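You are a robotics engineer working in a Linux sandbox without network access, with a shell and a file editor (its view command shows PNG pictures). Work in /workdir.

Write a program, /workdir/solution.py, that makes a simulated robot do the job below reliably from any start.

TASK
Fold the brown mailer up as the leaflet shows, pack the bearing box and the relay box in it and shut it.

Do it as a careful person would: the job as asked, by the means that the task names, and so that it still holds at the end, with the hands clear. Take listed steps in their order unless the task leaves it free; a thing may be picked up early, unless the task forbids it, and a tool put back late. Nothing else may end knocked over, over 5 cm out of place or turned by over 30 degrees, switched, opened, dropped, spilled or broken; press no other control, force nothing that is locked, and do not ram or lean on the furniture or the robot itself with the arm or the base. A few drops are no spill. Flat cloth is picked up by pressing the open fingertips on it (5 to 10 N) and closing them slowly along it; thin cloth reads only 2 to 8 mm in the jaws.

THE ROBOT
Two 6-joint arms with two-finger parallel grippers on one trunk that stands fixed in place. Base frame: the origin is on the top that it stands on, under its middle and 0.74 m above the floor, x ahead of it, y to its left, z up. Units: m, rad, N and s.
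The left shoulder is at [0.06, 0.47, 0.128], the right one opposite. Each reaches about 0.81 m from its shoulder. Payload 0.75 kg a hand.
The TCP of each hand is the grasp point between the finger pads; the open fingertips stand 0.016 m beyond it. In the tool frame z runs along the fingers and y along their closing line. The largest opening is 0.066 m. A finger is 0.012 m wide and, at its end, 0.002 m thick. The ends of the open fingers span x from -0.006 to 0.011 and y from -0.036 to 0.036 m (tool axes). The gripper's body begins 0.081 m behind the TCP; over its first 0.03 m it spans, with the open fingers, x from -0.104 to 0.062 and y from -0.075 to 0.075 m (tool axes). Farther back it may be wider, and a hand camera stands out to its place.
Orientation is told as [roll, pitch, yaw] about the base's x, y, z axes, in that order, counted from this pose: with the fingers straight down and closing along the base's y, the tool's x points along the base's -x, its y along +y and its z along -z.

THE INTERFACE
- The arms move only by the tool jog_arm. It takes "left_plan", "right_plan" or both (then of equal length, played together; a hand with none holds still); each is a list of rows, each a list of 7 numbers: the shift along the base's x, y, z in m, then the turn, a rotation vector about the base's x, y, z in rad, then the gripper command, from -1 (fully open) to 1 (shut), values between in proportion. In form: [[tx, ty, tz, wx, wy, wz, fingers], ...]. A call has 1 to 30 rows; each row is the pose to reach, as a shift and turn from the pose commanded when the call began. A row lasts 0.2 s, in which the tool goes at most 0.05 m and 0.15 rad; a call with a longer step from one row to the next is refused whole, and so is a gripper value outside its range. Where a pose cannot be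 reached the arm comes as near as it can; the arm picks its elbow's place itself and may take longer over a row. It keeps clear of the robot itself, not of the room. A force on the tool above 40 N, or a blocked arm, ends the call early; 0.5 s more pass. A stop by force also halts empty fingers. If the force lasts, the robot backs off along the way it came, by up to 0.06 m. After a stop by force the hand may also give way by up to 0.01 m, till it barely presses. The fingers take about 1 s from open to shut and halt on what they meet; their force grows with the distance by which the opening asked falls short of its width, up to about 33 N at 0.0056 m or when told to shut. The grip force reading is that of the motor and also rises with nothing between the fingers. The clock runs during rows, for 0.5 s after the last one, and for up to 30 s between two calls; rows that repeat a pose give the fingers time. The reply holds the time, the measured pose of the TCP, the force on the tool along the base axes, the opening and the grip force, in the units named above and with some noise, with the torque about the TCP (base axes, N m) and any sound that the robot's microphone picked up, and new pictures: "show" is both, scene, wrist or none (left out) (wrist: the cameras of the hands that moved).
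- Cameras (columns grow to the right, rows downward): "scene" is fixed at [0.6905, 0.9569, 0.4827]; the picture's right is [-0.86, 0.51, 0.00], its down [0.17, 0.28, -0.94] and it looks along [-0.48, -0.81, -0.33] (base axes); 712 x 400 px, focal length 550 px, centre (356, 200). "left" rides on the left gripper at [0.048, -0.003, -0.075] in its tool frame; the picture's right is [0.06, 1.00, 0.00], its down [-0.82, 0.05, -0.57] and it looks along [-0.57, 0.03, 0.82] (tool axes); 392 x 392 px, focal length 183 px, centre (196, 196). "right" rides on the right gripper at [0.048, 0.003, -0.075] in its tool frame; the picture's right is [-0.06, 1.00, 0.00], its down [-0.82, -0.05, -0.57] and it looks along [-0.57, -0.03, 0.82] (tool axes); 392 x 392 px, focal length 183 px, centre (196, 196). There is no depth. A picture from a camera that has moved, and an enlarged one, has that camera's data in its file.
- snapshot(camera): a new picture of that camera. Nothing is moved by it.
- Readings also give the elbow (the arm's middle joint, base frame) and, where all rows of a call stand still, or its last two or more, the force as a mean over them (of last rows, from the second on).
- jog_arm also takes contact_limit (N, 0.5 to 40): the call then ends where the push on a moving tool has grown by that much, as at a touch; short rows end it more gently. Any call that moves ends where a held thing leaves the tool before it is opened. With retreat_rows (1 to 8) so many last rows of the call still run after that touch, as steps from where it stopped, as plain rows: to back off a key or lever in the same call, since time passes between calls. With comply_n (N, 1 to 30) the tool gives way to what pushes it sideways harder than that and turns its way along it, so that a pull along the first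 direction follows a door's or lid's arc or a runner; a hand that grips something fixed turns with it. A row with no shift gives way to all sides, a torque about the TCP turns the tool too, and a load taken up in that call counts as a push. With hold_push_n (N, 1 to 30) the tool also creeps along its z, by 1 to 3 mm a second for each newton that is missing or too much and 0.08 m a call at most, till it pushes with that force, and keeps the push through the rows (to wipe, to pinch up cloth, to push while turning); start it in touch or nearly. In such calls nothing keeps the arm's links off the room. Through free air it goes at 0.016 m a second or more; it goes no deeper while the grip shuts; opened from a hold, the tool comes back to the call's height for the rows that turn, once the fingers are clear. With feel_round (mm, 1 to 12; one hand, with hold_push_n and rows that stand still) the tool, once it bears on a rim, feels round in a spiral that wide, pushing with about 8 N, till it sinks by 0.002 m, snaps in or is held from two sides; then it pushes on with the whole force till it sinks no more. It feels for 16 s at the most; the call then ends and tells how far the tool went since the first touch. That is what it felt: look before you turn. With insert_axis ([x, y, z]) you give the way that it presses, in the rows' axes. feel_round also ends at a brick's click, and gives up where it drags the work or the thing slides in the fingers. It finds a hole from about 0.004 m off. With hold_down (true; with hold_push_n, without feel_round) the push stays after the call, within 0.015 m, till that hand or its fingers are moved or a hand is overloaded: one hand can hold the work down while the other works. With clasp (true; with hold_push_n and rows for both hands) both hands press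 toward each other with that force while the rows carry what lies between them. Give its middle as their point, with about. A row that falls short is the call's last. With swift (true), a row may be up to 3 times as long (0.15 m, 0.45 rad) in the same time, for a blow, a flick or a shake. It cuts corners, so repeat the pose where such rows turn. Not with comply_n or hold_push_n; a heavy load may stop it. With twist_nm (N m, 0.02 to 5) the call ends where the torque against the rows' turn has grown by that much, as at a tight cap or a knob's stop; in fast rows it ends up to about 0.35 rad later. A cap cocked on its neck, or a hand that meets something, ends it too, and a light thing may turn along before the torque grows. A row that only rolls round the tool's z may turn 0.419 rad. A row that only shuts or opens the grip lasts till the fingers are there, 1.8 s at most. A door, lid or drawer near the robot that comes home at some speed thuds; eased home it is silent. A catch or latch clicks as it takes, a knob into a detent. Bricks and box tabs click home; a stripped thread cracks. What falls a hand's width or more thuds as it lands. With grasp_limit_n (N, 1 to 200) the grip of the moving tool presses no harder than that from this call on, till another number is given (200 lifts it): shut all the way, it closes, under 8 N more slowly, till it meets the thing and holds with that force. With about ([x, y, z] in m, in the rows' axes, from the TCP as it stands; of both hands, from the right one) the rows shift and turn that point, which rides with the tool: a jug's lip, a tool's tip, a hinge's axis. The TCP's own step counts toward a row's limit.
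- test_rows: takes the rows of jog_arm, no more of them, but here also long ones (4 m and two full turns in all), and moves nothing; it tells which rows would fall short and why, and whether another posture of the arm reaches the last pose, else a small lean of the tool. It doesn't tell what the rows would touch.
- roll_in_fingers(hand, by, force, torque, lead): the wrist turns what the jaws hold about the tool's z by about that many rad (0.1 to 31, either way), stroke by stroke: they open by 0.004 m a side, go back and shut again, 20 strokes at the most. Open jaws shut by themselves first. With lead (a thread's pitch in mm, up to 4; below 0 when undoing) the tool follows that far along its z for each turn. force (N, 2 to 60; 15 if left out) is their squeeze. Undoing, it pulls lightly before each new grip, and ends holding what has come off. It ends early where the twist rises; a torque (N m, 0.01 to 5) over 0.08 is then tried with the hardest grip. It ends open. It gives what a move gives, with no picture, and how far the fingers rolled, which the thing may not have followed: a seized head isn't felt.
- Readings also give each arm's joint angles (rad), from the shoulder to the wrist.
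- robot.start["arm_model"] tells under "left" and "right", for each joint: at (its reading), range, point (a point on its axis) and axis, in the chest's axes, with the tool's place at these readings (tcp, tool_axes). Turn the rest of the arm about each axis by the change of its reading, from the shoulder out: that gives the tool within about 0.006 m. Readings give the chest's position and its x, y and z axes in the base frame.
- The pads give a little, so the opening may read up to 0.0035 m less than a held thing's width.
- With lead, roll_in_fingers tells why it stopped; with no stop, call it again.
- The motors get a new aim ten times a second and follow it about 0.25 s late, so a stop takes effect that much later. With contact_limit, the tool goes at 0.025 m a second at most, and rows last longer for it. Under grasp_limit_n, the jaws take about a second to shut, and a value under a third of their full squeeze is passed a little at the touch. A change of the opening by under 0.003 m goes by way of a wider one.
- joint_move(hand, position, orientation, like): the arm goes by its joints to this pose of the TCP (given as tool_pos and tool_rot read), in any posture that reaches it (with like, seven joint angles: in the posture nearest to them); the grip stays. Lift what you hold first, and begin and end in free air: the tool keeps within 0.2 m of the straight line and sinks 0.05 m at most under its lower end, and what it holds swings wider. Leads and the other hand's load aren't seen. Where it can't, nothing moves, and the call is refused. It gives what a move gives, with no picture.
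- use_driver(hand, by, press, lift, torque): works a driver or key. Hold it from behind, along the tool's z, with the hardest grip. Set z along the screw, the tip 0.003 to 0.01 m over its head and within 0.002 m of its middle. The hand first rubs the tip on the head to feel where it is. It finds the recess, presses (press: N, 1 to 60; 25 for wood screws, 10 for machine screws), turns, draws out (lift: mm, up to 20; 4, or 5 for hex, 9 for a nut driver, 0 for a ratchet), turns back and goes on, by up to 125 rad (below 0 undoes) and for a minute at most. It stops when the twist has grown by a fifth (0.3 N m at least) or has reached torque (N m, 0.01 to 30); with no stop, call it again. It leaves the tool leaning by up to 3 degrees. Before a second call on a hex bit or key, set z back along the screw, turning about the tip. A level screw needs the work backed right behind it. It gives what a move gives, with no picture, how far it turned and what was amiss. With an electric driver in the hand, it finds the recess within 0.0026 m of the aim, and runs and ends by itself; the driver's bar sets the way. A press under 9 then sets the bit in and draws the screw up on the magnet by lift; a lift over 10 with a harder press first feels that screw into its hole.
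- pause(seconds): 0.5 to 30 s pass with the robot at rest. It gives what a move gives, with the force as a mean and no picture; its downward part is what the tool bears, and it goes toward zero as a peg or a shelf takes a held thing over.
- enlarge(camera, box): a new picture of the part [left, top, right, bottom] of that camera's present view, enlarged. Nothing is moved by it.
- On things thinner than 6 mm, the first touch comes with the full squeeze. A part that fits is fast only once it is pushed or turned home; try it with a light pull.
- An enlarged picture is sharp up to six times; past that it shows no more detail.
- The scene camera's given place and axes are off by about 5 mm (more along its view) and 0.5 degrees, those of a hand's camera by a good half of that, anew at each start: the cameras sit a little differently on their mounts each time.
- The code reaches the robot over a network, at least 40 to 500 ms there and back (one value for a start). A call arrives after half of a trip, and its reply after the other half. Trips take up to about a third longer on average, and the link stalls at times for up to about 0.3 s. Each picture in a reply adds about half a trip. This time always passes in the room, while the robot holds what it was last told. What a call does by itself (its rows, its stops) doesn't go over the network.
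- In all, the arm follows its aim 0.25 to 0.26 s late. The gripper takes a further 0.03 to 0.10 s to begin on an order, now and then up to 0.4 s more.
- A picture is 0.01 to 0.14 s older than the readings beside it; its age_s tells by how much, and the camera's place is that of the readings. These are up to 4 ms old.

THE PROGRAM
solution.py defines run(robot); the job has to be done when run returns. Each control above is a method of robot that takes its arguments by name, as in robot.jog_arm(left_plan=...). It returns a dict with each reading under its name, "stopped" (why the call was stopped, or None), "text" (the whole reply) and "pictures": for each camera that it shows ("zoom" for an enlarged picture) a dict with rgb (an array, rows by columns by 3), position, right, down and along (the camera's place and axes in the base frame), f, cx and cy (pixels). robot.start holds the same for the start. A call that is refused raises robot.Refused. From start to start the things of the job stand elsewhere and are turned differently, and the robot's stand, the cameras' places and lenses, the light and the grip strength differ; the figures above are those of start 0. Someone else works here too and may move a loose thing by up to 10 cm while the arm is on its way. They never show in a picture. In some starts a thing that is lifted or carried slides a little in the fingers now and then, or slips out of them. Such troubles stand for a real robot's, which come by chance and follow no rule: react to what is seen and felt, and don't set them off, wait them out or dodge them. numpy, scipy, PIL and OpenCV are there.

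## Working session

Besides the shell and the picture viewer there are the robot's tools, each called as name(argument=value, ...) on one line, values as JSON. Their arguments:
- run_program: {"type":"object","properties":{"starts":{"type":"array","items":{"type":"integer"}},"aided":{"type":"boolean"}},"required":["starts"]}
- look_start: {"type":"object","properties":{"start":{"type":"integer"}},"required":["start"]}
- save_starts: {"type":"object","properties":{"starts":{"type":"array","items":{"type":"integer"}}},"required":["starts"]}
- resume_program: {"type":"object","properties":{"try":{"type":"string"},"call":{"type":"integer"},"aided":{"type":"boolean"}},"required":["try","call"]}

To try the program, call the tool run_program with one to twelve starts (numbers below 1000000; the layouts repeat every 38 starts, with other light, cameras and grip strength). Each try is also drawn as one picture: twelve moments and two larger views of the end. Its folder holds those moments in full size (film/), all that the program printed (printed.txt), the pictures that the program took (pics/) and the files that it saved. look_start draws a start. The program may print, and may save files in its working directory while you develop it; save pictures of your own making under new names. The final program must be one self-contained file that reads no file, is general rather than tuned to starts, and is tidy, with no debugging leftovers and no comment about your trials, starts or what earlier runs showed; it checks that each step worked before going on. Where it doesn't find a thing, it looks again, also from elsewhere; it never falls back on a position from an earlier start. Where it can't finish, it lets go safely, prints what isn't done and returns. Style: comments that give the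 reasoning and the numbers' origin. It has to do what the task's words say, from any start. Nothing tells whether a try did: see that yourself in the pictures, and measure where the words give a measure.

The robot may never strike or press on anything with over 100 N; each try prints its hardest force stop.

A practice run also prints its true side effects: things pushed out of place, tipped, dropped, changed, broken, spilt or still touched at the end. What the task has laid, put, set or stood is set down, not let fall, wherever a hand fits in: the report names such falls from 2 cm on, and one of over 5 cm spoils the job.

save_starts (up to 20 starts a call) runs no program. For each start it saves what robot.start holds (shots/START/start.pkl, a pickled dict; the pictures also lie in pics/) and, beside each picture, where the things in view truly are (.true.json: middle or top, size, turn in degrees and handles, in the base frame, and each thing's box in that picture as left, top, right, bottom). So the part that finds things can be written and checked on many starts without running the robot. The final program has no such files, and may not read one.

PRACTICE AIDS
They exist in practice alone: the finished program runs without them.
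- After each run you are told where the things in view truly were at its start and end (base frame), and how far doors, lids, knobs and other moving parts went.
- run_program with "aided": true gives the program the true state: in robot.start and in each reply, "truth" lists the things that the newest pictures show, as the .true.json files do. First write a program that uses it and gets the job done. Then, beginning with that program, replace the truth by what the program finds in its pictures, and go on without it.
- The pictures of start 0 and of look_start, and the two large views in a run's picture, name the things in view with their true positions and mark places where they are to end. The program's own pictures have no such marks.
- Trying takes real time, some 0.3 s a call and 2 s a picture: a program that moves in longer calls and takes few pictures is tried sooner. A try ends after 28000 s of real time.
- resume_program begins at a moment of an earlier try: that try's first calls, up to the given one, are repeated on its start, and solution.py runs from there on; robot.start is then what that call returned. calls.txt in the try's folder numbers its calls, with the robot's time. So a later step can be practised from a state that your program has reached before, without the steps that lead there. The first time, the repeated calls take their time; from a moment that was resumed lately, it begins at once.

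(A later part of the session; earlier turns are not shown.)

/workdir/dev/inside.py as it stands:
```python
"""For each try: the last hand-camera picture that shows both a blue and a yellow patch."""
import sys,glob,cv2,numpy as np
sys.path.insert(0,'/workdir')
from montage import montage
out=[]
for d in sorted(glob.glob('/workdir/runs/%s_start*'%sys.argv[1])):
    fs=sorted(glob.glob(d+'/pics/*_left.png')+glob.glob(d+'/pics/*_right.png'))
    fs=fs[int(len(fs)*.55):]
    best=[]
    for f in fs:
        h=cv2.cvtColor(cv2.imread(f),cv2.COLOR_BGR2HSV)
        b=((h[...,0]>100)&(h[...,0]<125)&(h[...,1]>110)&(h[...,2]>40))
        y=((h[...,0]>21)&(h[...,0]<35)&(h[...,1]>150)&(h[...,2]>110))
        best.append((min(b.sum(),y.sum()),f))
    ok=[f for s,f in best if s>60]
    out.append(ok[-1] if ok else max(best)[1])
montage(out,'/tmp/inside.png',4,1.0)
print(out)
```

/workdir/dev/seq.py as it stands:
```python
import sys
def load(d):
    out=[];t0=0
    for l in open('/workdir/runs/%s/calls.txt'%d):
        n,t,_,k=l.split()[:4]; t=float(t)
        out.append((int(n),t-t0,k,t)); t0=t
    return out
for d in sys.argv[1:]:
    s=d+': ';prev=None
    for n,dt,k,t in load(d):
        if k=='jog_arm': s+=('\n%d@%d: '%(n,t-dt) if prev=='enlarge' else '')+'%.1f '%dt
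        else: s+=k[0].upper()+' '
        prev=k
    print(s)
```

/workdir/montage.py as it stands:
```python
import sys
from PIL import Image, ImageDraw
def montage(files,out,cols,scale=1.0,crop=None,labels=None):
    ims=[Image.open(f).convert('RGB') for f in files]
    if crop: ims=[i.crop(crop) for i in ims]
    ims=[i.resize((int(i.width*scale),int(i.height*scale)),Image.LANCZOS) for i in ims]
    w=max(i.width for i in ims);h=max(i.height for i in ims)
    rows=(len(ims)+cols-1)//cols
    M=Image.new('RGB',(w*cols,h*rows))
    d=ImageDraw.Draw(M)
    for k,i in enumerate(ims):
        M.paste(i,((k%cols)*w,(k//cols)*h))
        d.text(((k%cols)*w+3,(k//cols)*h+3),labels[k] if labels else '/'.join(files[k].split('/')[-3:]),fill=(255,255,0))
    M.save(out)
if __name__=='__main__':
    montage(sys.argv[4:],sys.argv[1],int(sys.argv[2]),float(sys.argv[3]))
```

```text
truly, at the end (base frame, m): brown mailer middle [0.218, -0.001, 0.002], turned 85.0 degrees; brown mailer right wall top middle [0.226, 0.089, 0.06], turned to 94.3 degrees (shut 90.0, open 0.0); brown mailer left wall top middle [0.211, -0.091, 0.06], turned to 93.7 degrees (shut 90.0, open 0.0); brown mailer right outer wall middle [0.226, 0.092, 0.031], turned to 89.6 degrees (shut 90.0, open 0.0); brown mailer left outer wall middle [0.211, -0.095, 0.031], turned to 89.5 degrees (shut 90.0, open 0.0); brown mailer right lid wing middle [0.222, 0.079, 0.037], turned to 94.9 degrees (shut 90.0, open 0.0); brown mailer left lid wing middle [0.209, -0.081, 0.037], turned to 94.9 degrees (shut 90.0, open 0.0); brown mailer right inner wall middle [0.225, 0.085, 0.031], turned to 85.0 degrees (shut 90.0, open 0.0); brown mailer left inner wall middle [0.211, -0.088, 0.031], turned to 85.5 degrees (shut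 90.0, open 0.0); brown mailer lid middle [0.216, -0.001, 0.059], turned to 92.8 degrees (shut 90.0, open 0.0); brown mailer tuck flap middle [0.269, -0.005, 0.031], turned to 86.6 degrees (shut 90.0, open 0.0); brown mailer front wall middle [0.272, -0.006, 0.031], turned to 91.2 degrees (shut 90.0, open 0.0); brown mailer back wall middle [0.164, 0.003, 0.031], turned to 89.3 degrees (shut 90.0, open 0.0); leaflet middle [-0.195, 0.087, 0.133], turned 92.0 degrees
truly, parts that move: brown mailer right front ear turns from 90 (shut) to 0 (open) degrees: -0 at the start, -38.7 to 157.4 on the way, 89.5 at the end; brown mailer right inner wall turns from 90 (shut) to 0 (open) degrees: 0 at the start, -0.1 to 101.4 on the way, 85 at the end; brown mailer right wall top turns from 90 (shut) to 0 (open) degrees: 0 at the start, 0 to 97.6 on the way, 94.3 at the end; brown mailer right outer wall turns from 90 (shut) to 0 (open) degrees: -0 at the start, -0.2 to 90.6 on the way, 89.6 at the end; brown mailer left front ear turns from 90 (shut) to 0 (open) degrees: -0 at the start, -38.7 to 159.5 on the way, 89.5 at the end; brown mailer front wall turns from 90 (shut) to 0 (open) degrees: 0 at the start, 0 to 151 on the way, 91.2 at the end; brown mailer right back ear turns from 90 (shut) to 0 (open) degrees: 0 at the start, 0 to 172 on the way, 89.5 at the end; brown mailer left outer wall turns from 90 (shut) to 0 (open) degrees: -0 at the start, -0.2 to 90.6 on the way, 89.5 at the end
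The mailer is folded, packed and shut.

start 11411: the program ran to its end; ended at 793 s after 422 calls; force stops 0; side effects: none; picture: runs/121_start11411/film.png
truly, at the start (base frame, m): brown mailer middle [0.231, 0.036, 0.002], turned 68.0 degrees; bearing box middle [0.304, -0.328, 0.008], turned 161.0 degrees; brown mailer inside top [0.227, 0.037, 0.003], turned 68.0 degrees; relay box middle [0.202, 0.38, 0.009], turned -18.0 degrees; brown mailer right inner wall middle [0.301, 0.21, 0.002], turned to 0.0 degrees (shut 90.0, open 0.0); brown mailer left front ear middle [0.265, -0.1, 0.002], turned to -0.0 degrees (shut 90.0, open 0.0); brown mailer right wall top middle [0.289, 0.18, 0.002], turned to 0.0 degrees (shut 90.0, open 0.0); brown mailer right front ear middle [0.35, 0.11, 0.002], turned to -0.0 degrees (shut 90.0, open 0.0); brown mailer front wall middle [0.308, 0.005, 0.002], turned to 0.0 degrees (shut 90.0, open 0.0); brown mailer right outer wall middle [0.277, 0.15, 0.002], turned to -0.0 degrees (shut 90.0, open 0.0); brown mailer left outer wall middle [0.185, -0.078, 0.002], turned to -0.0 degrees (shut 90.0, open 0.0); brown mailer right back ear middle [0.197, 0.172, 0.002], turned to 0.0 degrees (shut 90.0, open 0.0); brown mailer left wall top middle [0.173, -0.109, 0.002], turned to 0.0 degrees (shut 90.0, open 0.0); brown mailer left inner wall middle [0.161, -0.139, 0.002], turned to 0.0 degrees (shut 90.0, open 0.0); brown mailer left back ear middle [0.112, -0.039, 0.002], turned to 0.0 degrees (shut 90.0, open 0.0); brown mailer right lid wing middle [0.116, 0.194, 0.002], turned to 0.0 degrees (shut 90.0, open 0.0)
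truly, at the end (base frame, m): brown mailer left wall top middle [0.207, -0.093, 0.06], turned to 93.4 degrees (shut 90.0, open 0.0); brown mailer right wall top middle [0.229, 0.086, 0.061], turned to 87.9 degrees (shut 90.0, open 0.0); brown mailer left outer wall middle [0.206, -0.096, 0.031], turned to 89.5 degrees (shut 90.0, open 0.0); brown mailer left lid wing middle [0.205, -0.083, 0.037], turned to 94.5 degrees (shut 90.0, open 0.0); brown mailer left inner wall middle [0.207, -0.089, 0.031], turned to 85.9 degrees (shut 90.0, open 0.0); brown mailer right outer wall middle [0.23, 0.089, 0.031], turned to 89.5 degrees (shut 90.0, open 0.0); brown mailer right lid wing middle [0.226, 0.077, 0.037], turned to 94.1 degrees (shut 90.0, open 0.0); brown mailer right inner wall middle [0.229, 0.082, 0.032], turned to 91.4 degrees (shut 90.0, open 0.0); brown mailer lid middle [0.216, -0.003, 0.059], turned to 92.9 degrees (shut 90.0, open 0.0); brown mailer front wall middle [0.271, -0.01, 0.031], turned to 91.3 degrees (shut 90.0, open 0.0); brown mailer back wall middle [0.164, 0.004, 0.031], turned to 89.3 degrees (shut 90.0, open 0.0); leaflet middle [-0.173, -0.087, 0.133], turned 89.0 degrees
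truly, parts that move: brown mailer right inner wall turns from 90 (shut) to 0 (open) degrees: 0 at the start, 0 to 110.9 on the way, 91.4 at the end; brown mailer left front ear turns from 90 (shut) to 0 (open) degrees: -0 at the start, -39.1 to 157 on the way, 89.5 at the end; brown mailer right wall top turns from 90 (shut) to 0 (open) degrees: 0 at the start, 0 to 97.1 on the way, 87.9 at the end; brown mailer right front ear turns from 90 (shut) to 0 (open) degrees: -0 at the start, -39.1 to 158.2 on the way, 89.5 at the end; brown mailer front wall turns from 90 (shut) to 0 (open) degrees: 0 at the start, 0 to 151.1 on the way, 91.3 at the end; brown mailer right outer wall turns from 90 (shut) to 0 (open) degrees: -0 at the start, -0.2 to 90.6 on the way, 89.5 at the end; brown mailer left outer wall turns from 90 (shut) to 0 (open) degrees: -0 at the start, -0.2 to 90.6 on the way, 89.5 at the end; brown mailer right back ear turns from 90 (shut) to 0 (open) degrees: 0 at the start, 0 to 172 on the way, 89.5 at the end
The mailer is folded, packed and shut.

start 11416: the program ran to its end; ended at 848 s after 426 calls; force stops 0; side effects: none; picture: runs/121_start11416/film.png
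truly, at the start (base frame, m): brown mailer middle [0.236, -0.043, 0.002], turned 66.0 degrees; bearing box middle [0.094, -0.321, 0.008], turned -148.0 degrees; brown mailer inside top [0.233, -0.041, 0.003], turned 66.0 degrees; relay box middle [0.011, 0.209, 0.009], turned -40.0 degrees; brown mailer right front ear middle [0.358, 0.027, 0.002], turned to -0.0 degrees (shut 90.0, open 0.0); brown mailer right wall top middle [0.301, 0.099, 0.002], turned to 0.0 degrees (shut 90.0, open 0.0); brown mailer right outer wall middle [0.287, 0.069, 0.002], turned to -0.0 degrees (shut 90.0, open 0.0); brown mailer right inner wall middle [0.314, 0.128, 0.002], turned to 0.0 degrees (shut 90.0, open 0.0); brown mailer right back ear middle [0.209, 0.095, 0.002], turned to 0.0 degrees (shut 90.0, open 0.0); brown mailer front wall middle [0.312, -0.077, 0.002], turned to 0.0 degrees (shut 90.0, open 0.0); brown mailer left front ear middle [0.264, -0.18, 0.002], turned to -0.0 degrees (shut 90.0, open 0.0); brown mailer back wall middle [0.16, -0.008, 0.002], turned to -0.0 degrees (shut 90.0, open 0.0); brown mailer left wall top middle [0.172, -0.185, 0.002], turned to 0.0 degrees (shut 90.0, open 0.0); brown mailer left outer wall middle [0.185, -0.155, 0.002], turned to -0.0 degrees (shut 90.0, open 0.0); brown mailer left inner wall middle [0.158, -0.214, 0.002], turned to 0.0 degrees (shut 90.0, open 0.0); brown mailer right lid wing middle [0.128, 0.12, 0.002], turned to 0.0 degrees (shut 90.0, open 0.0)
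truly, at the end (base frame, m): brown mailer middle [0.221, -0.006, 0.002], turned 82.0 degrees; brown mailer left wall top middle [0.208, -0.095, 0.061], turned to 88.9 degrees (shut 90.0, open 0.0); brown mailer right wall top middle [0.233, 0.084, 0.06], turned to 91.5 degrees (shut 90.0, open 0.0); brown mailer left outer wall middle [0.208, -0.098, 0.031], turned to 89.5 degrees (shut 90.0, open 0.0); brown mailer left lid wing middle [0.207, -0.085, 0.037], turned to 94.4 degrees (shut 90.0, open 0.0); brown mailer left inner wall middle [0.209, -0.091, 0.032], turned to 90.4 degrees (shut 90.0, open 0.0); brown mailer right outer wall middle [0.233, 0.087, 0.031], turned to 89.5 degrees (shut 90.0, open 0.0); brown mailer right lid wing middle [0.229, 0.074, 0.037], turned to 95.0 degrees (shut 90.0, open 0.0); brown mailer right inner wall middle [0.232, 0.08, 0.031], turned to 87.8 degrees (shut 90.0, open 0.0); brown mailer lid middle [0.218, -0.005, 0.059], turned to 92.8 degrees (shut 90.0, open 0.0); brown mailer tuck flap middle [0.27, -0.013, 0.031], turned to 86.7 degrees (shut 90.0, open 0.0); brown mailer front wall middle [0.273, -0.013, 0.031], turned to 91.2 degrees (shut 90.0, open 0.0); brown mailer back wall middle [0.167, 0.002, 0.031], turned to 89.3 degrees (shut 90.0, open 0.0); leaflet middle [-0.211, -0.092, 0.133], turned 97.0 degrees
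truly, parts that move: brown mailer right front ear turns from 90 (shut) to 0 (open) degrees: -0 at the start, -35.1 to 158.3 on the way, 89.5 at the end; brown mailer right wall top turns from 90 (shut) to 0 (open) degrees: 0 at the start, 0 to 97.9 on the way, 91.5 at the end; brown mailer right outer wall turns from 90 (shut) to 0 (open) degrees: -0 at the start, -0.2 to 90.6 on the way, 89.5 at the end; brown mailer right inner wall turns from 90 (shut) to 0 (open) degrees: 0 at the start, 0 to 109.6 on the way, 87.8 at the end; brown mailer right back ear turns from 90 (shut) to 0 (open) degrees: 0 at the start, 0 to 172 on the way, 89.5 at the end; brown mailer front wall turns from 90 (shut) to 0 (open) degrees: 0 at the start, 0 to 150.1 on the way, 91.2 at the end; brown mailer left front ear turns from 90 (shut) to 0 (open) degrees: -0 at the start, -35.1 to 159.8 on the way, 89.5 at the end; brown mailer back wall turns from 90 (shut) to 0 (open) degrees: -0 at the start, -0 to 92.6 on the way, 89.3 at the end
The mailer is folded, packed and shut.

start 11419: the program ran to its end; ended at 806 s after 429 calls; force stops 0; side effects: none; picture: runs/121_start11419/film.png
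truly, at the start (base frame, m): brown mailer middle [0.183, 0.042, 0.002], turned 96.0 degrees; bearing box middle [0.032, -0.22, 0.008], turned 160.0 degrees; brown mailer inside top [0.179, 0.041, 0.003], turned 96.0 degrees; relay box middle [0.049, 0.23, 0.009], turned -169.0 degrees; brown mailer left front ear middle [0.276, -0.063, 0.002], turned to -0.0 degrees (shut 90.0, open 0.0); brown mailer left wall top middle [0.199, -0.113, 0.002], turned to 0.0 degrees (shut 90.0, open 0.0); brown mailer left outer wall middle [0.196, -0.081, 0.002], turned to -0.0 degrees (shut 90.0, open 0.0); brown mailer left inner wall middle [0.202, -0.145, 0.002], turned to 0.0 degrees (shut 90.0, open 0.0); brown mailer front wall middle [0.266, 0.05, 0.002], turned to 0.0 degrees (shut 90.0, open 0.0); brown mailer left back ear middle [0.113, -0.08, 0.002], turned to 0.0 degrees (shut 90.0, open 0.0); brown mailer right front ear middle [0.253, 0.163, 0.002], turned to -0.0 degrees (shut 90.0, open 0.0); brown mailer back wall middle [0.1, 0.033, 0.002], turned to -0.0 degrees (shut 90.0, open 0.0); brown mailer right wall top middle [0.168, 0.197, 0.002], turned to 0.0 degrees (shut 90.0, open 0.0); brown mailer right inner wall middle [0.164, 0.229, 0.002], turned to 0.0 degrees (shut 90.0, open 0.0); brown mailer right outer wall middle [0.171, 0.164, 0.002], turned to -0.0 degrees (shut 90.0, open 0.0); brown mailer left lid wing middle [0.029, -0.078, 0.002], turned to 0.0 degrees (shut 90.0, open 0.0)
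truly, at the end (base frame, m): brown mailer left wall top middle [0.208, -0.097, 0.06], turned to 92.9 degrees (shut 90.0, open 0.0); brown mailer right wall top middle [0.219, 0.083, 0.061], turned to 90.9 degrees (shut 90.0, open 0.0); brown mailer left outer wall middle [0.208, -0.101, 0.031], turned to 89.5 degrees (shut 90.0, open 0.0); brown mailer left lid wing middle [0.206, -0.087, 0.037], turned to 94.7 degrees (shut 90.0, open 0.0); brown mailer left inner wall middle [0.209, -0.093, 0.031], turned to 86.4 degrees (shut 90.0, open 0.0); brown mailer right outer wall middle [0.219, 0.086, 0.031], turned to 89.5 degrees (shut 90.0, open 0.0); brown mailer right lid wing middle [0.216, 0.073, 0.037], turned to 94.8 degrees (shut 90.0, open 0.0); brown mailer right inner wall middle [0.219, 0.079, 0.031], turned to 88.4 degrees (shut 90.0, open 0.0); brown mailer lid middle [0.211, -0.007, 0.059], turned to 92.8 degrees (shut 90.0, open 0.0); brown mailer tuck flap middle [0.264, -0.01, 0.031], turned to 86.7 degrees (shut 90.0, open 0.0); brown mailer front wall middle [0.267, -0.01, 0.031], turned to 91.2 degrees (shut 90.0, open 0.0); brown mailer back wall middle [0.159, -0.004, 0.031], turned to 89.3 degrees (shut 90.0, open 0.0); leaflet middle [-0.196, 0.054, 0.133], turned 94.0 degrees
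truly, parts that move: brown mailer left front ear turns from 90 (shut) to 0 (open) degrees: -0 at the start, -33.8 to 157.6 on the way, 89.5 at the end; brown mailer left wall top turns from 90 (shut) to 0 (open) degrees: 0 at the start, 0 to 94.1 on the way, 92.9 at the end; brown mailer left outer wall turns from 90 (shut) to 0 (open) degrees: -0 at the start, -0.2 to 90.5 on the way, 89.5 at the end; brown mailer left inner wall turns from 90 (shut) to 0 (open) degrees: 0 at the start, 0 to 110.6 on the way, 86.4 at the end; brown mailer front wall turns from 90 (shut) to 0 (open) degrees: 0 at the start, 0 to 149.8 on the way, 91.2 at the end; brown mailer left back ear turns from 90 (shut) to 0 (open) degrees: 0 at the start, 0 to 172 on the way, 89.5 at the end; brown mailer right front ear turns from 90 (shut) to 0 (open) degrees: -0 at the start, -33.8 to 158.6 on the way, 89.5 at the end; brown mailer back wall turns from 90 (shut) to 0 (open) degrees: -0 at the start, -0.2 to 92.6 on the way, 89.3 at the end
The mailer is folded, packed and shut.

start 11426: the program ran to its end; ended at 879 s after 415 calls; force stops 0; side effects: none; picture: runs/121_start11426/film.png
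truly, at the start (base frame, m): brown mailer middle [0.211, 0.042, 0.002], turned 89.0 degrees; bearing box middle [0.14, -0.274, 0.008], turned -66.0 degrees; brown mailer inside top [0.207, 0.043, 0.003], turned 89.0 degrees; relay box middle [0.047, 0.273, 0.009], turned 128.0 degrees; brown mailer left front ear middle [0.291, -0.072, 0.002], turned to -0.0 degrees (shut 90.0, open 0.0); brown mailer left outer wall middle [0.209, -0.081, 0.002], turned to -0.0 degrees (shut 90.0, open 0.0); brown mailer left wall top middle [0.209, -0.113, 0.002], turned to 0.0 degrees (shut 90.0, open 0.0); brown mailer left inner wall middle [0.208, -0.146, 0.002], turned to 0.0 degrees (shut 90.0, open 0.0); brown mailer front wall middle [0.294, 0.041, 0.002], turned to 0.0 degrees (shut 90.0, open 0.0); brown mailer right front ear middle [0.294, 0.155, 0.002], turned to -0.0 degrees (shut 90.0, open 0.0); brown mailer right inner wall middle [0.213, 0.231, 0.002], turned to 0.0 degrees (shut 90.0, open 0.0); brown mailer left back ear middle [0.127, -0.07, 0.002], turned to 0.0 degrees (shut 90.0, open 0.0); brown mailer right wall top middle [0.213, 0.198, 0.002], turned to 0.0 degrees (shut 90.0, open 0.0); brown mailer right outer wall middle [0.212, 0.165, 0.002], turned to -0.0 degrees (shut 90.0, open 0.0); brown mailer back wall middle [0.127, 0.044, 0.002], turned to -0.0 degrees (shut 90.0, open 0.0); brown mailer left lid wing middle [0.043, -0.059, 0.002], turned to 0.0 degrees (shut 90.0, open 0.0)
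truly, at the end (base frame, m): brown mailer middle [0.213, -0.004, 0.002], turned 85.0 degrees; brown mailer left wall top middle [0.205, -0.094, 0.06], turned to 93.8 degrees (shut 90.0, open 0.0); brown mailer right wall top middle [0.222, 0.086, 0.06], turned to 92.2 degrees (shut 90.0, open 0.0); brown mailer left outer wall middle [0.204, -0.097, 0.031], turned to 89.5 degrees (shut 90.0, open 0.0); brown mailer left lid wing middle [0.204, -0.084, 0.037], turned to 94.6 degrees (shut 90.0, open 0.0); brown mailer right outer wall middle [0.222, 0.089, 0.031], turned to 89.5 degrees (shut 90.0, open 0.0); brown mailer left inner wall middle [0.205, -0.09, 0.031], turned to 85.5 degrees (shut 90.0, open 0.0); brown mailer right lid wing middle [0.219, 0.076, 0.037], turned to 95.4 degrees (shut 90.0, open 0.0); brown mailer right inner wall middle [0.221, 0.082, 0.031], turned to 87.1 degrees (shut 90.0, open 0.0); brown mailer lid middle [0.212, -0.004, 0.059], turned to 92.2 degrees (shut 90.0, open 0.0); brown mailer tuck flap middle [0.264, -0.009, 0.031], turned to 87.3 degrees (shut 90.0, open 0.0); brown mailer front wall middle [0.267, -0.009, 0.031], turned to 90.6 degrees (shut 90.0, open 0.0); brown mailer back wall middle [0.159, 0.001, 0.031], turned to 89.9 degrees (shut 90.0, open 0.0); leaflet middle [-0.203, -0.041, 0.133], turned 97.0 degrees
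truly, parts that move: brown mailer left front ear turns from 90 (shut) to 0 (open) degrees: -0 at the start, -43.4 to 157.5 on the way, 89.5 at the end; brown mailer left outer wall turns from 90 (shut) to 0 (open) degrees: -0 at the start, -0.2 to 90.6 on the way, 89.5 at the end; brown mailer left wall top turns from 90 (shut) to 0 (open) degrees: 0 at the start, 0 to 95.2 on the way, 93.8 at the end; brown mailer left inner wall turns from 90 (shut) to 0 (open) degrees: 0 at the start, 0 to 111.3 on the way, 85.5 at the end; brown mailer front wall turns from 90 (shut) to 0 (open) degrees: 0 at the start, 0 to 152.2 on the way, 90.6 at the end; brown mailer right front ear turns from 90 (shut) to 0 (open) degrees: -0 at the start, -43.4 to 158.2 on the way, 89.5 at the end; brown mailer right inner wall turns from 90 (shut) to 0 (open) degrees: 0 at the start, 0 to 110.6 on the way, 87.1 at the end; brown mailer left back ear turns from 90 (shut) to 0 (open) degrees: 0 at the start, 0 to 172 on the way, 89.5 at the end
The mailer is folded, packed and shut.

start 11429: the program ran to its end; ended at 888 s after 446 calls; force stops 0; side effects: none; picture: runs/121_start11429/film.png
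truly, at the start (base frame, m): brown mailer middle [0.229, 0.006, 0.002], turned 55.0 degrees; bearing box middle [0.188, -0.287, 0.008], turned -149.0 degrees; brown mailer inside top [0.226, 0.008, 0.003], turned 55.0 degrees; relay box middle [-0.006, 0.271, 0.009], turned -166.0 degrees; brown mailer left front ear middle [0.232, -0.134, 0.002], turned to -0.0 degrees (shut 90.0, open 0.0); brown mailer right inner wall middle [0.336, 0.161, 0.002], turned to 0.0 degrees (shut 90.0, open 0.0); brown mailer right wall top middle [0.318, 0.134, 0.002], turned to 0.0 degrees (shut 90.0, open 0.0); brown mailer front wall middle [0.298, -0.041, 0.002], turned to 0.0 degrees (shut 90.0, open 0.0); brown mailer right outer wall middle [0.299, 0.107, 0.002], turned to -0.0 degrees (shut 90.0, open 0.0); brown mailer left outer wall middle [0.159, -0.095, 0.002], turned to -0.0 degrees (shut 90.0, open 0.0); brown mailer left wall top middle [0.141, -0.122, 0.002], turned to 0.0 degrees (shut 90.0, open 0.0); brown mailer right front ear middle [0.362, 0.053, 0.002], turned to -0.0 degrees (shut 90.0, open 0.0); brown mailer right back ear middle [0.226, 0.146, 0.002], turned to 0.0 degrees (shut 90.0, open 0.0); brown mailer left inner wall middle [0.122, -0.149, 0.002], turned to 0.0 degrees (shut 90.0, open 0.0); brown mailer left back ear middle [0.097, -0.041, 0.002], turned to 0.0 degrees (shut 90.0, open 0.0); brown mailer back wall middle [0.161, 0.054, 0.002], turned to -0.0 degrees (shut 90.0, open 0.0)
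truly, at the end (base frame, m): brown mailer middle [0.224, -0.006, 0.002], turned 83.0 degrees; brown mailer left wall top middle [0.213, -0.095, 0.061], turned to 90.8 degrees (shut 90.0, open 0.0); brown mailer right wall top middle [0.234, 0.084, 0.06], turned to 91.8 degrees (shut 90.0, open 0.0); brown mailer left outer wall middle [0.213, -0.099, 0.031], turned to 89.5 degrees (shut 90.0, open 0.0); brown mailer left lid wing middle [0.212, -0.085, 0.037], turned to 94.9 degrees (shut 90.0, open 0.0); brown mailer left inner wall middle [0.213, -0.092, 0.031], turned to 88.5 degrees (shut 90.0, open 0.0); brown mailer right outer wall middle [0.235, 0.087, 0.031], turned to 89.5 degrees (shut 90.0, open 0.0); brown mailer right lid wing middle [0.231, 0.074, 0.037], turned to 94.8 degrees (shut 90.0, open 0.0); brown mailer right inner wall middle [0.234, 0.08, 0.031], turned to 87.5 degrees (shut 90.0, open 0.0); brown mailer lid middle [0.221, -0.005, 0.059], turned to 92.7 degrees (shut 90.0, open 0.0); brown mailer tuck flap middle [0.274, -0.012, 0.031], turned to 86.7 degrees (shut 90.0, open 0.0); brown mailer front wall middle [0.277, -0.012, 0.031], turned to 91.2 degrees (shut 90.0, open 0.0); brown mailer back wall middle [0.17, 0.001, 0.031], turned to 89.3 degrees (shut 90.0, open 0.0); leaflet middle [-0.198, 0.071, 0.133], turned 87.0 degrees
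truly, parts that move: brown mailer left front ear turns from 90 (shut) to 0 (open) degrees: -0 at the start, -36.4 to 159.1 on the way, 89.5 at the end; brown mailer right inner wall turns from 90 (shut) to 0 (open) degrees: 0 at the start, 0 to 110 on the way, 87.5 at the end; brown mailer right wall top turns from 90 (shut) to 0 (open) degrees: 0 at the start, 0 to 98.1 on the way, 91.8 at the end; brown mailer front wall turns from 90 (shut) to 0 (open) degrees: 0 at the start, 0 to 150.4 on the way, 91.2 at the end; brown mailer right outer wall turns from 90 (shut) to 0 (open) degrees: -0 at the start, -0.2 to 90.5 on the way, 89.5 at the end; brown mailer left outer wall turns from 90 (shut) to 0 (open) degrees: -0 at the start, -0.2 to 90.5 on the way, 89.5 at the end; brown mailer left wall top turns from 90 (shut) to 0 (open) degrees: 0 at the start, 0 to 94.6 on the way, 90.8 at the end; brown mailer right front ear turns from 90 (shut) to 0 (open) degrees: -0 at the start, -36.4 to 158 on the way, 89.5 at the end
The mailer is folded, packed and shut.

start 11435: the program ran to its end; ended at 882 s after 436 calls; force stops 0; side effects: none; picture: runs/121_start11435/film.png
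truly, at the start (base frame, m): brown mailer middle [0.216, 0.035, 0.002], turned 98.0 degrees; bearing box middle [0.061, -0.208, 0.008], turned -88.0 degrees; brown mailer inside top [0.212, 0.035, 0.003], turned 98.0 degrees; relay box middle [0.036, 0.201, 0.009], turned 11.0 degrees; brown mailer left front ear middle [0.314, -0.065, 0.002], turned to -0.0 degrees (shut 90.0, open 0.0); brown mailer left wall top middle [0.239, -0.119, 0.002], turned to 0.0 degrees (shut 90.0, open 0.0); brown mailer left inner wall middle [0.244, -0.151, 0.002], turned to 0.0 degrees (shut 90.0, open 0.0); brown mailer left outer wall middle [0.234, -0.086, 0.002], turned to -0.0 degrees (shut 90.0, open 0.0); brown mailer right front ear middle [0.28, 0.16, 0.002], turned to -0.0 degrees (shut 90.0, open 0.0); brown mailer front wall middle [0.298, 0.047, 0.002], turned to 0.0 degrees (shut 90.0, open 0.0); brown mailer left back ear middle [0.151, -0.089, 0.002], turned to 0.0 degrees (shut 90.0, open 0.0); brown mailer right wall top middle [0.193, 0.189, 0.002], turned to 0.0 degrees (shut 90.0, open 0.0); brown mailer right inner wall middle [0.188, 0.221, 0.002], turned to 0.0 degrees (shut 90.0, open 0.0); brown mailer right outer wall middle [0.198, 0.157, 0.002], turned to -0.0 degrees (shut 90.0, open 0.0); brown mailer back wall middle [0.133, 0.023, 0.002], turned to -0.0 degrees (shut 90.0, open 0.0); brown mailer left lid wing middle [0.067, -0.092, 0.002], turned to 0.0 degrees (shut 90.0, open 0.0)
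truly, at the end (base frame, m): brown mailer middle [0.229, -0.013, 0.002], turned 84.0 degrees; brown mailer left wall top middle [0.22, -0.102, 0.061], turned to 90.9 degrees (shut 90.0, open 0.0); brown mailer right wall top middle [0.238, 0.077, 0.061], turned to 89.1 degrees (shut 90.0, open 0.0); brown mailer left outer wall middle [0.219, -0.106, 0.031], turned to 89.5 degrees (shut 90.0, open 0.0); brown mailer left lid wing middle [0.218, -0.092, 0.037], turned to 94.9 degrees (shut 90.0, open 0.0); brown mailer left inner wall middle [0.22, -0.098, 0.031], turned to 88.4 degrees (shut 90.0, open 0.0); brown mailer right outer wall middle [0.238, 0.081, 0.031], turned to 89.5 degrees (shut 90.0, open 0.0); brown mailer right lid wing middle [0.235, 0.067, 0.037], turned to 94.9 degrees (shut 90.0, open 0.0); brown mailer right inner wall middle [0.238, 0.073, 0.032], turned to 90.2 degrees (shut 90.0, open 0.0); brown mailer lid middle [0.227, -0.012, 0.059], turned to 92.6 degrees (shut 90.0, open 0.0); brown mailer tuck flap middle [0.279, -0.018, 0.031], turned to 86.8 degrees (shut 90.0, open 0.0); brown mailer front wall middle [0.282, -0.018, 0.031], turned to 91.1 degrees (shut 90.0, open 0.0); brown mailer back wall middle [0.175, -0.007, 0.031], turned to 89.4 degrees (shut 90.0, open 0.0)
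truly, parts that move: brown mailer left front ear turns from 90 (shut) to 0 (open) degrees: -0 at the start, -34.6 to 158.3 on the way, 89.5 at the end; brown mailer left wall top turns from 90 (shut) to 0 (open) degrees: 0 at the start, 0 to 92.2 on the way, 90.9 at the end; brown mailer left inner wall turns from 90 (shut) to 0 (open) degrees: 0 at the start, 0 to 110.8 on the way, 88.4 at the end; brown mailer left outer wall turns from 90 (shut) to 0 (open) degrees: -0 at the start, -0.2 to 90.8 on the way, 89.5 at the end; brown mailer right front ear turns from 90 (shut) to 0 (open) degrees: -0 at the start, -34.6 to 158.9 on the way, 89.5 at the end; brown mailer front wall turns from 90 (shut) to 0 (open) degrees: 0 at the start, 0 to 150 on the way, 91.1 at the end; brown mailer left back ear turns from 90 (shut) to 0 (open) degrees: 0 at the start, 0 to 172 on the way, 89.5 at the end; brown mailer right wall top turns from 90 (shut) to 0 (open) degrees: 0 at the start, 0 to 98.1 on the way, 89.1 at the end
The mailer is folded, packed and shut.
```

```bash
cd /workdir && cat src/p[1-4]*.py | cmp - solution.py && cmp solution.py dev/sol_121.py && echo same; python3 dev/inside.py 121; ls runs | tail -15; ls runs/121_start11410; cat runs/121_start11410/printed.txt
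```

```text
same
['/workdir/runs/121_start11402/pics/427_left.png', '/workdir/runs/121_start11404/pics/453_left.png', '/workdir/runs/121_start11405/pics/501_left.png', '/workdir/runs/121_start11408/pics/470_left.png', '/workdir/runs/121_start11410/pics/395_left.png', '/workdir/runs/121_start11411/pics/432_left.png', '/workdir/runs/121_start11416/pics/438_left.png', '/workdir/runs/121_start11419/pics/441_left.png', '/workdir/runs/121_start11422/pics/454_left.png', '/workdir/runs/121_start11426/pics/427_left.png', '/workdir/runs/121_start11429/pics/458_left.png', '/workdir/runs/121_start11435/pics/448_left.png']
118_start3818
119_start3818
120_start3818
121_start11402
121_start11404
121_start11405
121_start11408
121_start11410
121_start11411
121_start11416
121_start11419
121_start11422
121_start11426
121_start11429
121_start11435
calls.txt
film
film.png
pics
printed.txt
solution.py
Stopped: the bearing box was not found. Not done: pack the boxes; fold the wings; fold the tuck flap; lower the lid; tuck the flap in; press the mailer shut.
```

View /tmp/inside.png

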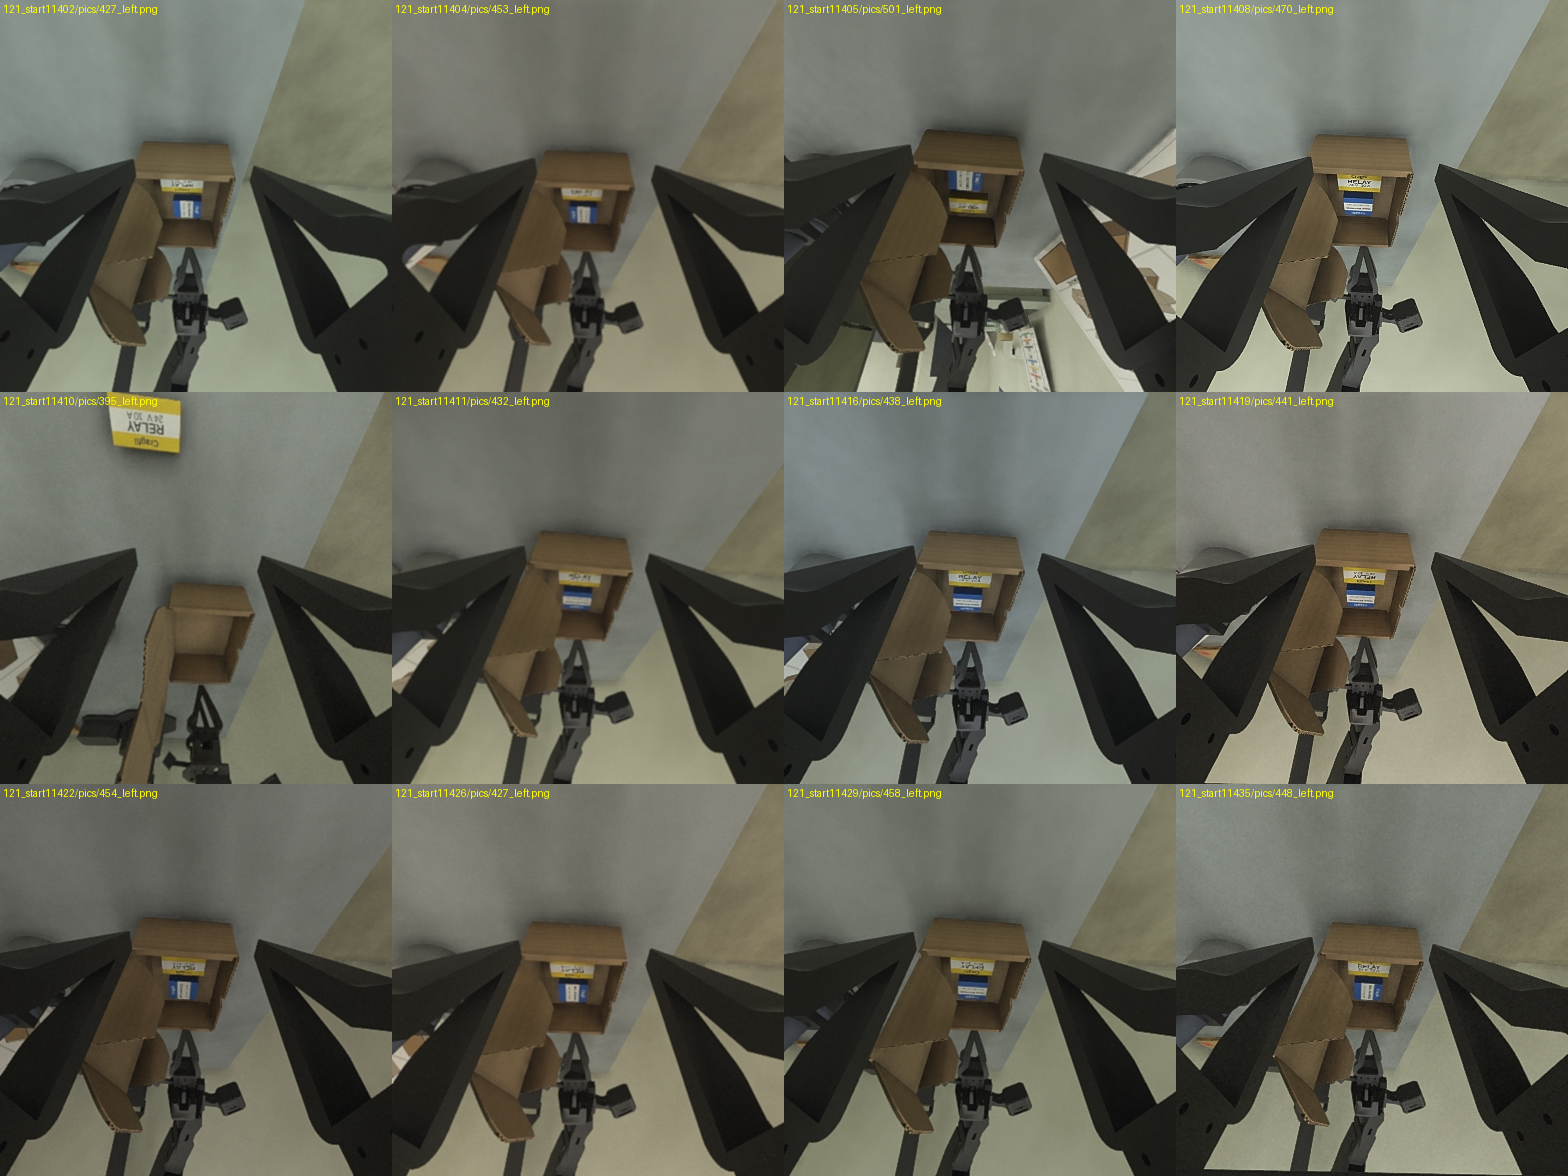

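```bash
cd /workdir && python3 dev/seq.py 121_start11410 | tail -60; ls runs/121_start11410/pics | tail -40; grep -n "def " src/p4_job.py
```

```text
121_start11410: 3.4 S S E 
5@4: 5.4 S S 2.4 S S 2.5 S S 2.3 S S 2.4 S S 3.0 S S E 
24@30: 4.8 S 5.5 S 2.4 2.0 4.6 S 2.9 S 2.1 1.3 0.9 2.2 1.5 1.9 S 1.8 3.6 1.1 S S E 
47@70: 4.1 1.1 1.4 1.1 3.4 1.5 3.6 S S E 
57@87: 3.0 1.3 1.1 1.8 2.9 1.1 1.7 2.2 S S E 
68@103: 3.9 1.3 1.3 1.2 1.5 1.3 2.1 2.8 1.7 1.7 1.9 5.4 P 4.9 3.6 S S E 
86@159: 4.1 1.5 1.3 1.2 1.1 S E 
93@169: 3.5 1.6 1.3 1.1 1.7 3.4 1.7 1.5 3.7 S E 
104@189: 3.5 1.6 1.3 1.1 1.7 2.9 1.2 1.5 3.7 S E 
115@208: 3.9 1.1 6.8 0.9 2.3 3.4 S E 
123@227: 2.2 2.7 6.8 5.1 P 4.3 3.3 S E 
132@262: 2.6 3.5 3.1 1.6 1.3 1.1 1.1 S E 
141@277: 3.7 1.5 1.4 1.1 1.7 3.5 1.6 1.5 3.9 S E 
152@298: 3.8 1.5 1.4 1.2 1.7 3.5 1.1 1.5 4.0 S E 
163@318: 4.2 1.1 6.7 0.9 2.3 3.6 S E 
171@337: 2.3 3.2 6.7 4.9 P 4.3 3.5 S E 
180@373: 2.5 3.4 1.1 S S E 
186@381: 3.1 3.1 2.7 S E 
191@391: 4.7 2.7 4.7 E 
195@403: 7.1 2.7 1.1 0.9 1.9 1.8 S E 
203@419: 2.2 1.1 S E 
207@423: 3.9 1.1 6.8 4.1 1.9 3.5 S E S E 
217@446: 4.6 2.3 4.4 2.3 2.3 0.9 1.8 2.8 1.6 1.5 3.6 S E 
230@474: 2.1 1.3 1.4 1.1 1.5 1.9 1.1 S E 
239@485: 3.5 1.3 1.3 1.1 2.4 3.5 S E 
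247@499: 4.0 1.1 6.7 4.2 1.9 3.5 S E 
255@521: 15.0 2.4 4.3 2.4 3.0 0.9 1.7 2.9 1.6 1.7 3.6 S E 
268@561: 3.2 1.4 1.3 1.1 1.5 2.0 1.1 S E 
277@573: 1.9 3.5 1.2 S S E 
283@580: 4.7 S 2.0 1.3 1.0 1.5 1.5 3.5 S 2.0 1.3 0.9 2.6 1.6 1.9 S 1.9 S 4.0 2.4 2.5 1.1 2.2 1.3 1.3 S E 
310@624: 2.2 3.5 5.0 S 3.1 S 1.3 S 6.9 1.3 S 6.9 1.3 S 1.3 S 1.2 S 6.9 1.4 S 3.2 S 4.5 S 5.1 S 1.2 S 1.2 S 4.6 S 2.4 S 3.2 S 4.4 S 1.3 4.1 
345_right.json
345_right.png
353_right.json
353_right.png
354_zoom.json
354_zoom.png
359_right.json
359_right.png
361_right.json
361_right.png
363_right.json
363_right.png
366_right.json
366_right.png
369_right.json
369_right.png
371_right.json
371_right.png
373_right.json
373_right.png
377_right.json
377_right.png
379_right.json
379_right.png
381_right.json
381_right.png
383_right.json
383_right.png
385_right.json
385_right.png
387_right.json
387_right.png
389_left.json
389_left.png
391_left.json
391_left.png
393_left.json
393_left.png
395_left.json
395_left.png
8:    def goal(self, out, z, lean, gap, finger, push_out=0, push_up=0):
25:def part_way(start, end, share):
32:def front_grip(angle, gap, x, height, out=0, **more):
38:def ear_grip(angle, gap, above=0, **more):
52:    def __init__(self, robot):
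59:    def safe_x(self):
63:    def moved(self, arm, goal, frame):
70:    def on_box(arm, item, place):
83:    def sight(self, arm, item, goal):
85:        def zone(spots):
94:    def find(self, item):
116:    def slide(self, arm, route, frame):
125:    def shift(self, arm, item, places):
133:    def clear_way(self, target):
158:    def pack(self):
171:    def pick(self, item):
182:        def grasp(sighting, spin):
200:    def holds(arm, item):
204:    def put_in(self, arm, item, x):
217:    def settle(self, arm, item, x):
219:        def local(spots):
240:    def fetch_blank(self):
248:    def square_blank(self, target):
268:    def recentre(self, short=25):
274:    def drag(self, routes, push, end):
286:    def pinch_up(self, arm, crease, free, force=13, squeeze=7):
311:    def fold_front(self):
337:    def scoop_front(self, arm, holder, angle):
344:        def under(a, share=1):
350:        def against_holder(goals, **options):
372:    def fold_ears(self, arm):
395:    def fold_back_ear(self, arm, angle):
400:        def at(a, lift=0, press=0):
417:    def fold_front_ear(self, arm, angle):
421:        def at(a, gap, height=34, reach=40):
432:    def raise_back(self):
454:    def grip_front(self, arm):
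459:    def pull_out(self, puller, watcher):
474:    def lift_by_ear(self, puller, lifter):
478:        def swing(start, end):
511:    def raise_side(self, arm):
520:            def at(angle, shorter, push=0):
535:    def ease_back(self):
547:    def roll_side(self, arm):
567:    def roll_over(self, arm):
569:        def at(x, z, lean, gap=32):
584:    def lock_tabs(self, arm):
597:    def seat_tabs(self, arm):
605:    def left_side(self):
613:    def right_side(self):
624:    def hold(self, arm):
640:    def check_hold(self):
649:    def let_go(self, arm):
654:    def lies_straight(self, slack):
660:    def square_tray(self, slack=1):
675:    def on_lid(self, slope, x, up, inward, **more):
681:    def fold_wing(self, arm):
699:    def crease_wing(self, arm, angle):
703:        def at(a, gap, above=0):
714:    def pinch_wing(self, arm):
718:        def at(x, out, gap=42, inward=-5):
729:    def fold_wings(self):
735:    def fold_flap(self):
742:            def at(a, gap, reach=36):
757:    def lower_lid(self):
761:        def at(slope, inward=-4, push=0):
783:    def tuck(self):
791:        def on_flap(slope, angle, above=0, push=0):
796:        def on_top(slope, back, gap, push):
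824:    def press_shut(self):
840:    def squeeze_walls(self, force):
846:        def both(*stages):
857:    def withdraw(self):
866:    def steps(self):
886:def run(robot):
```

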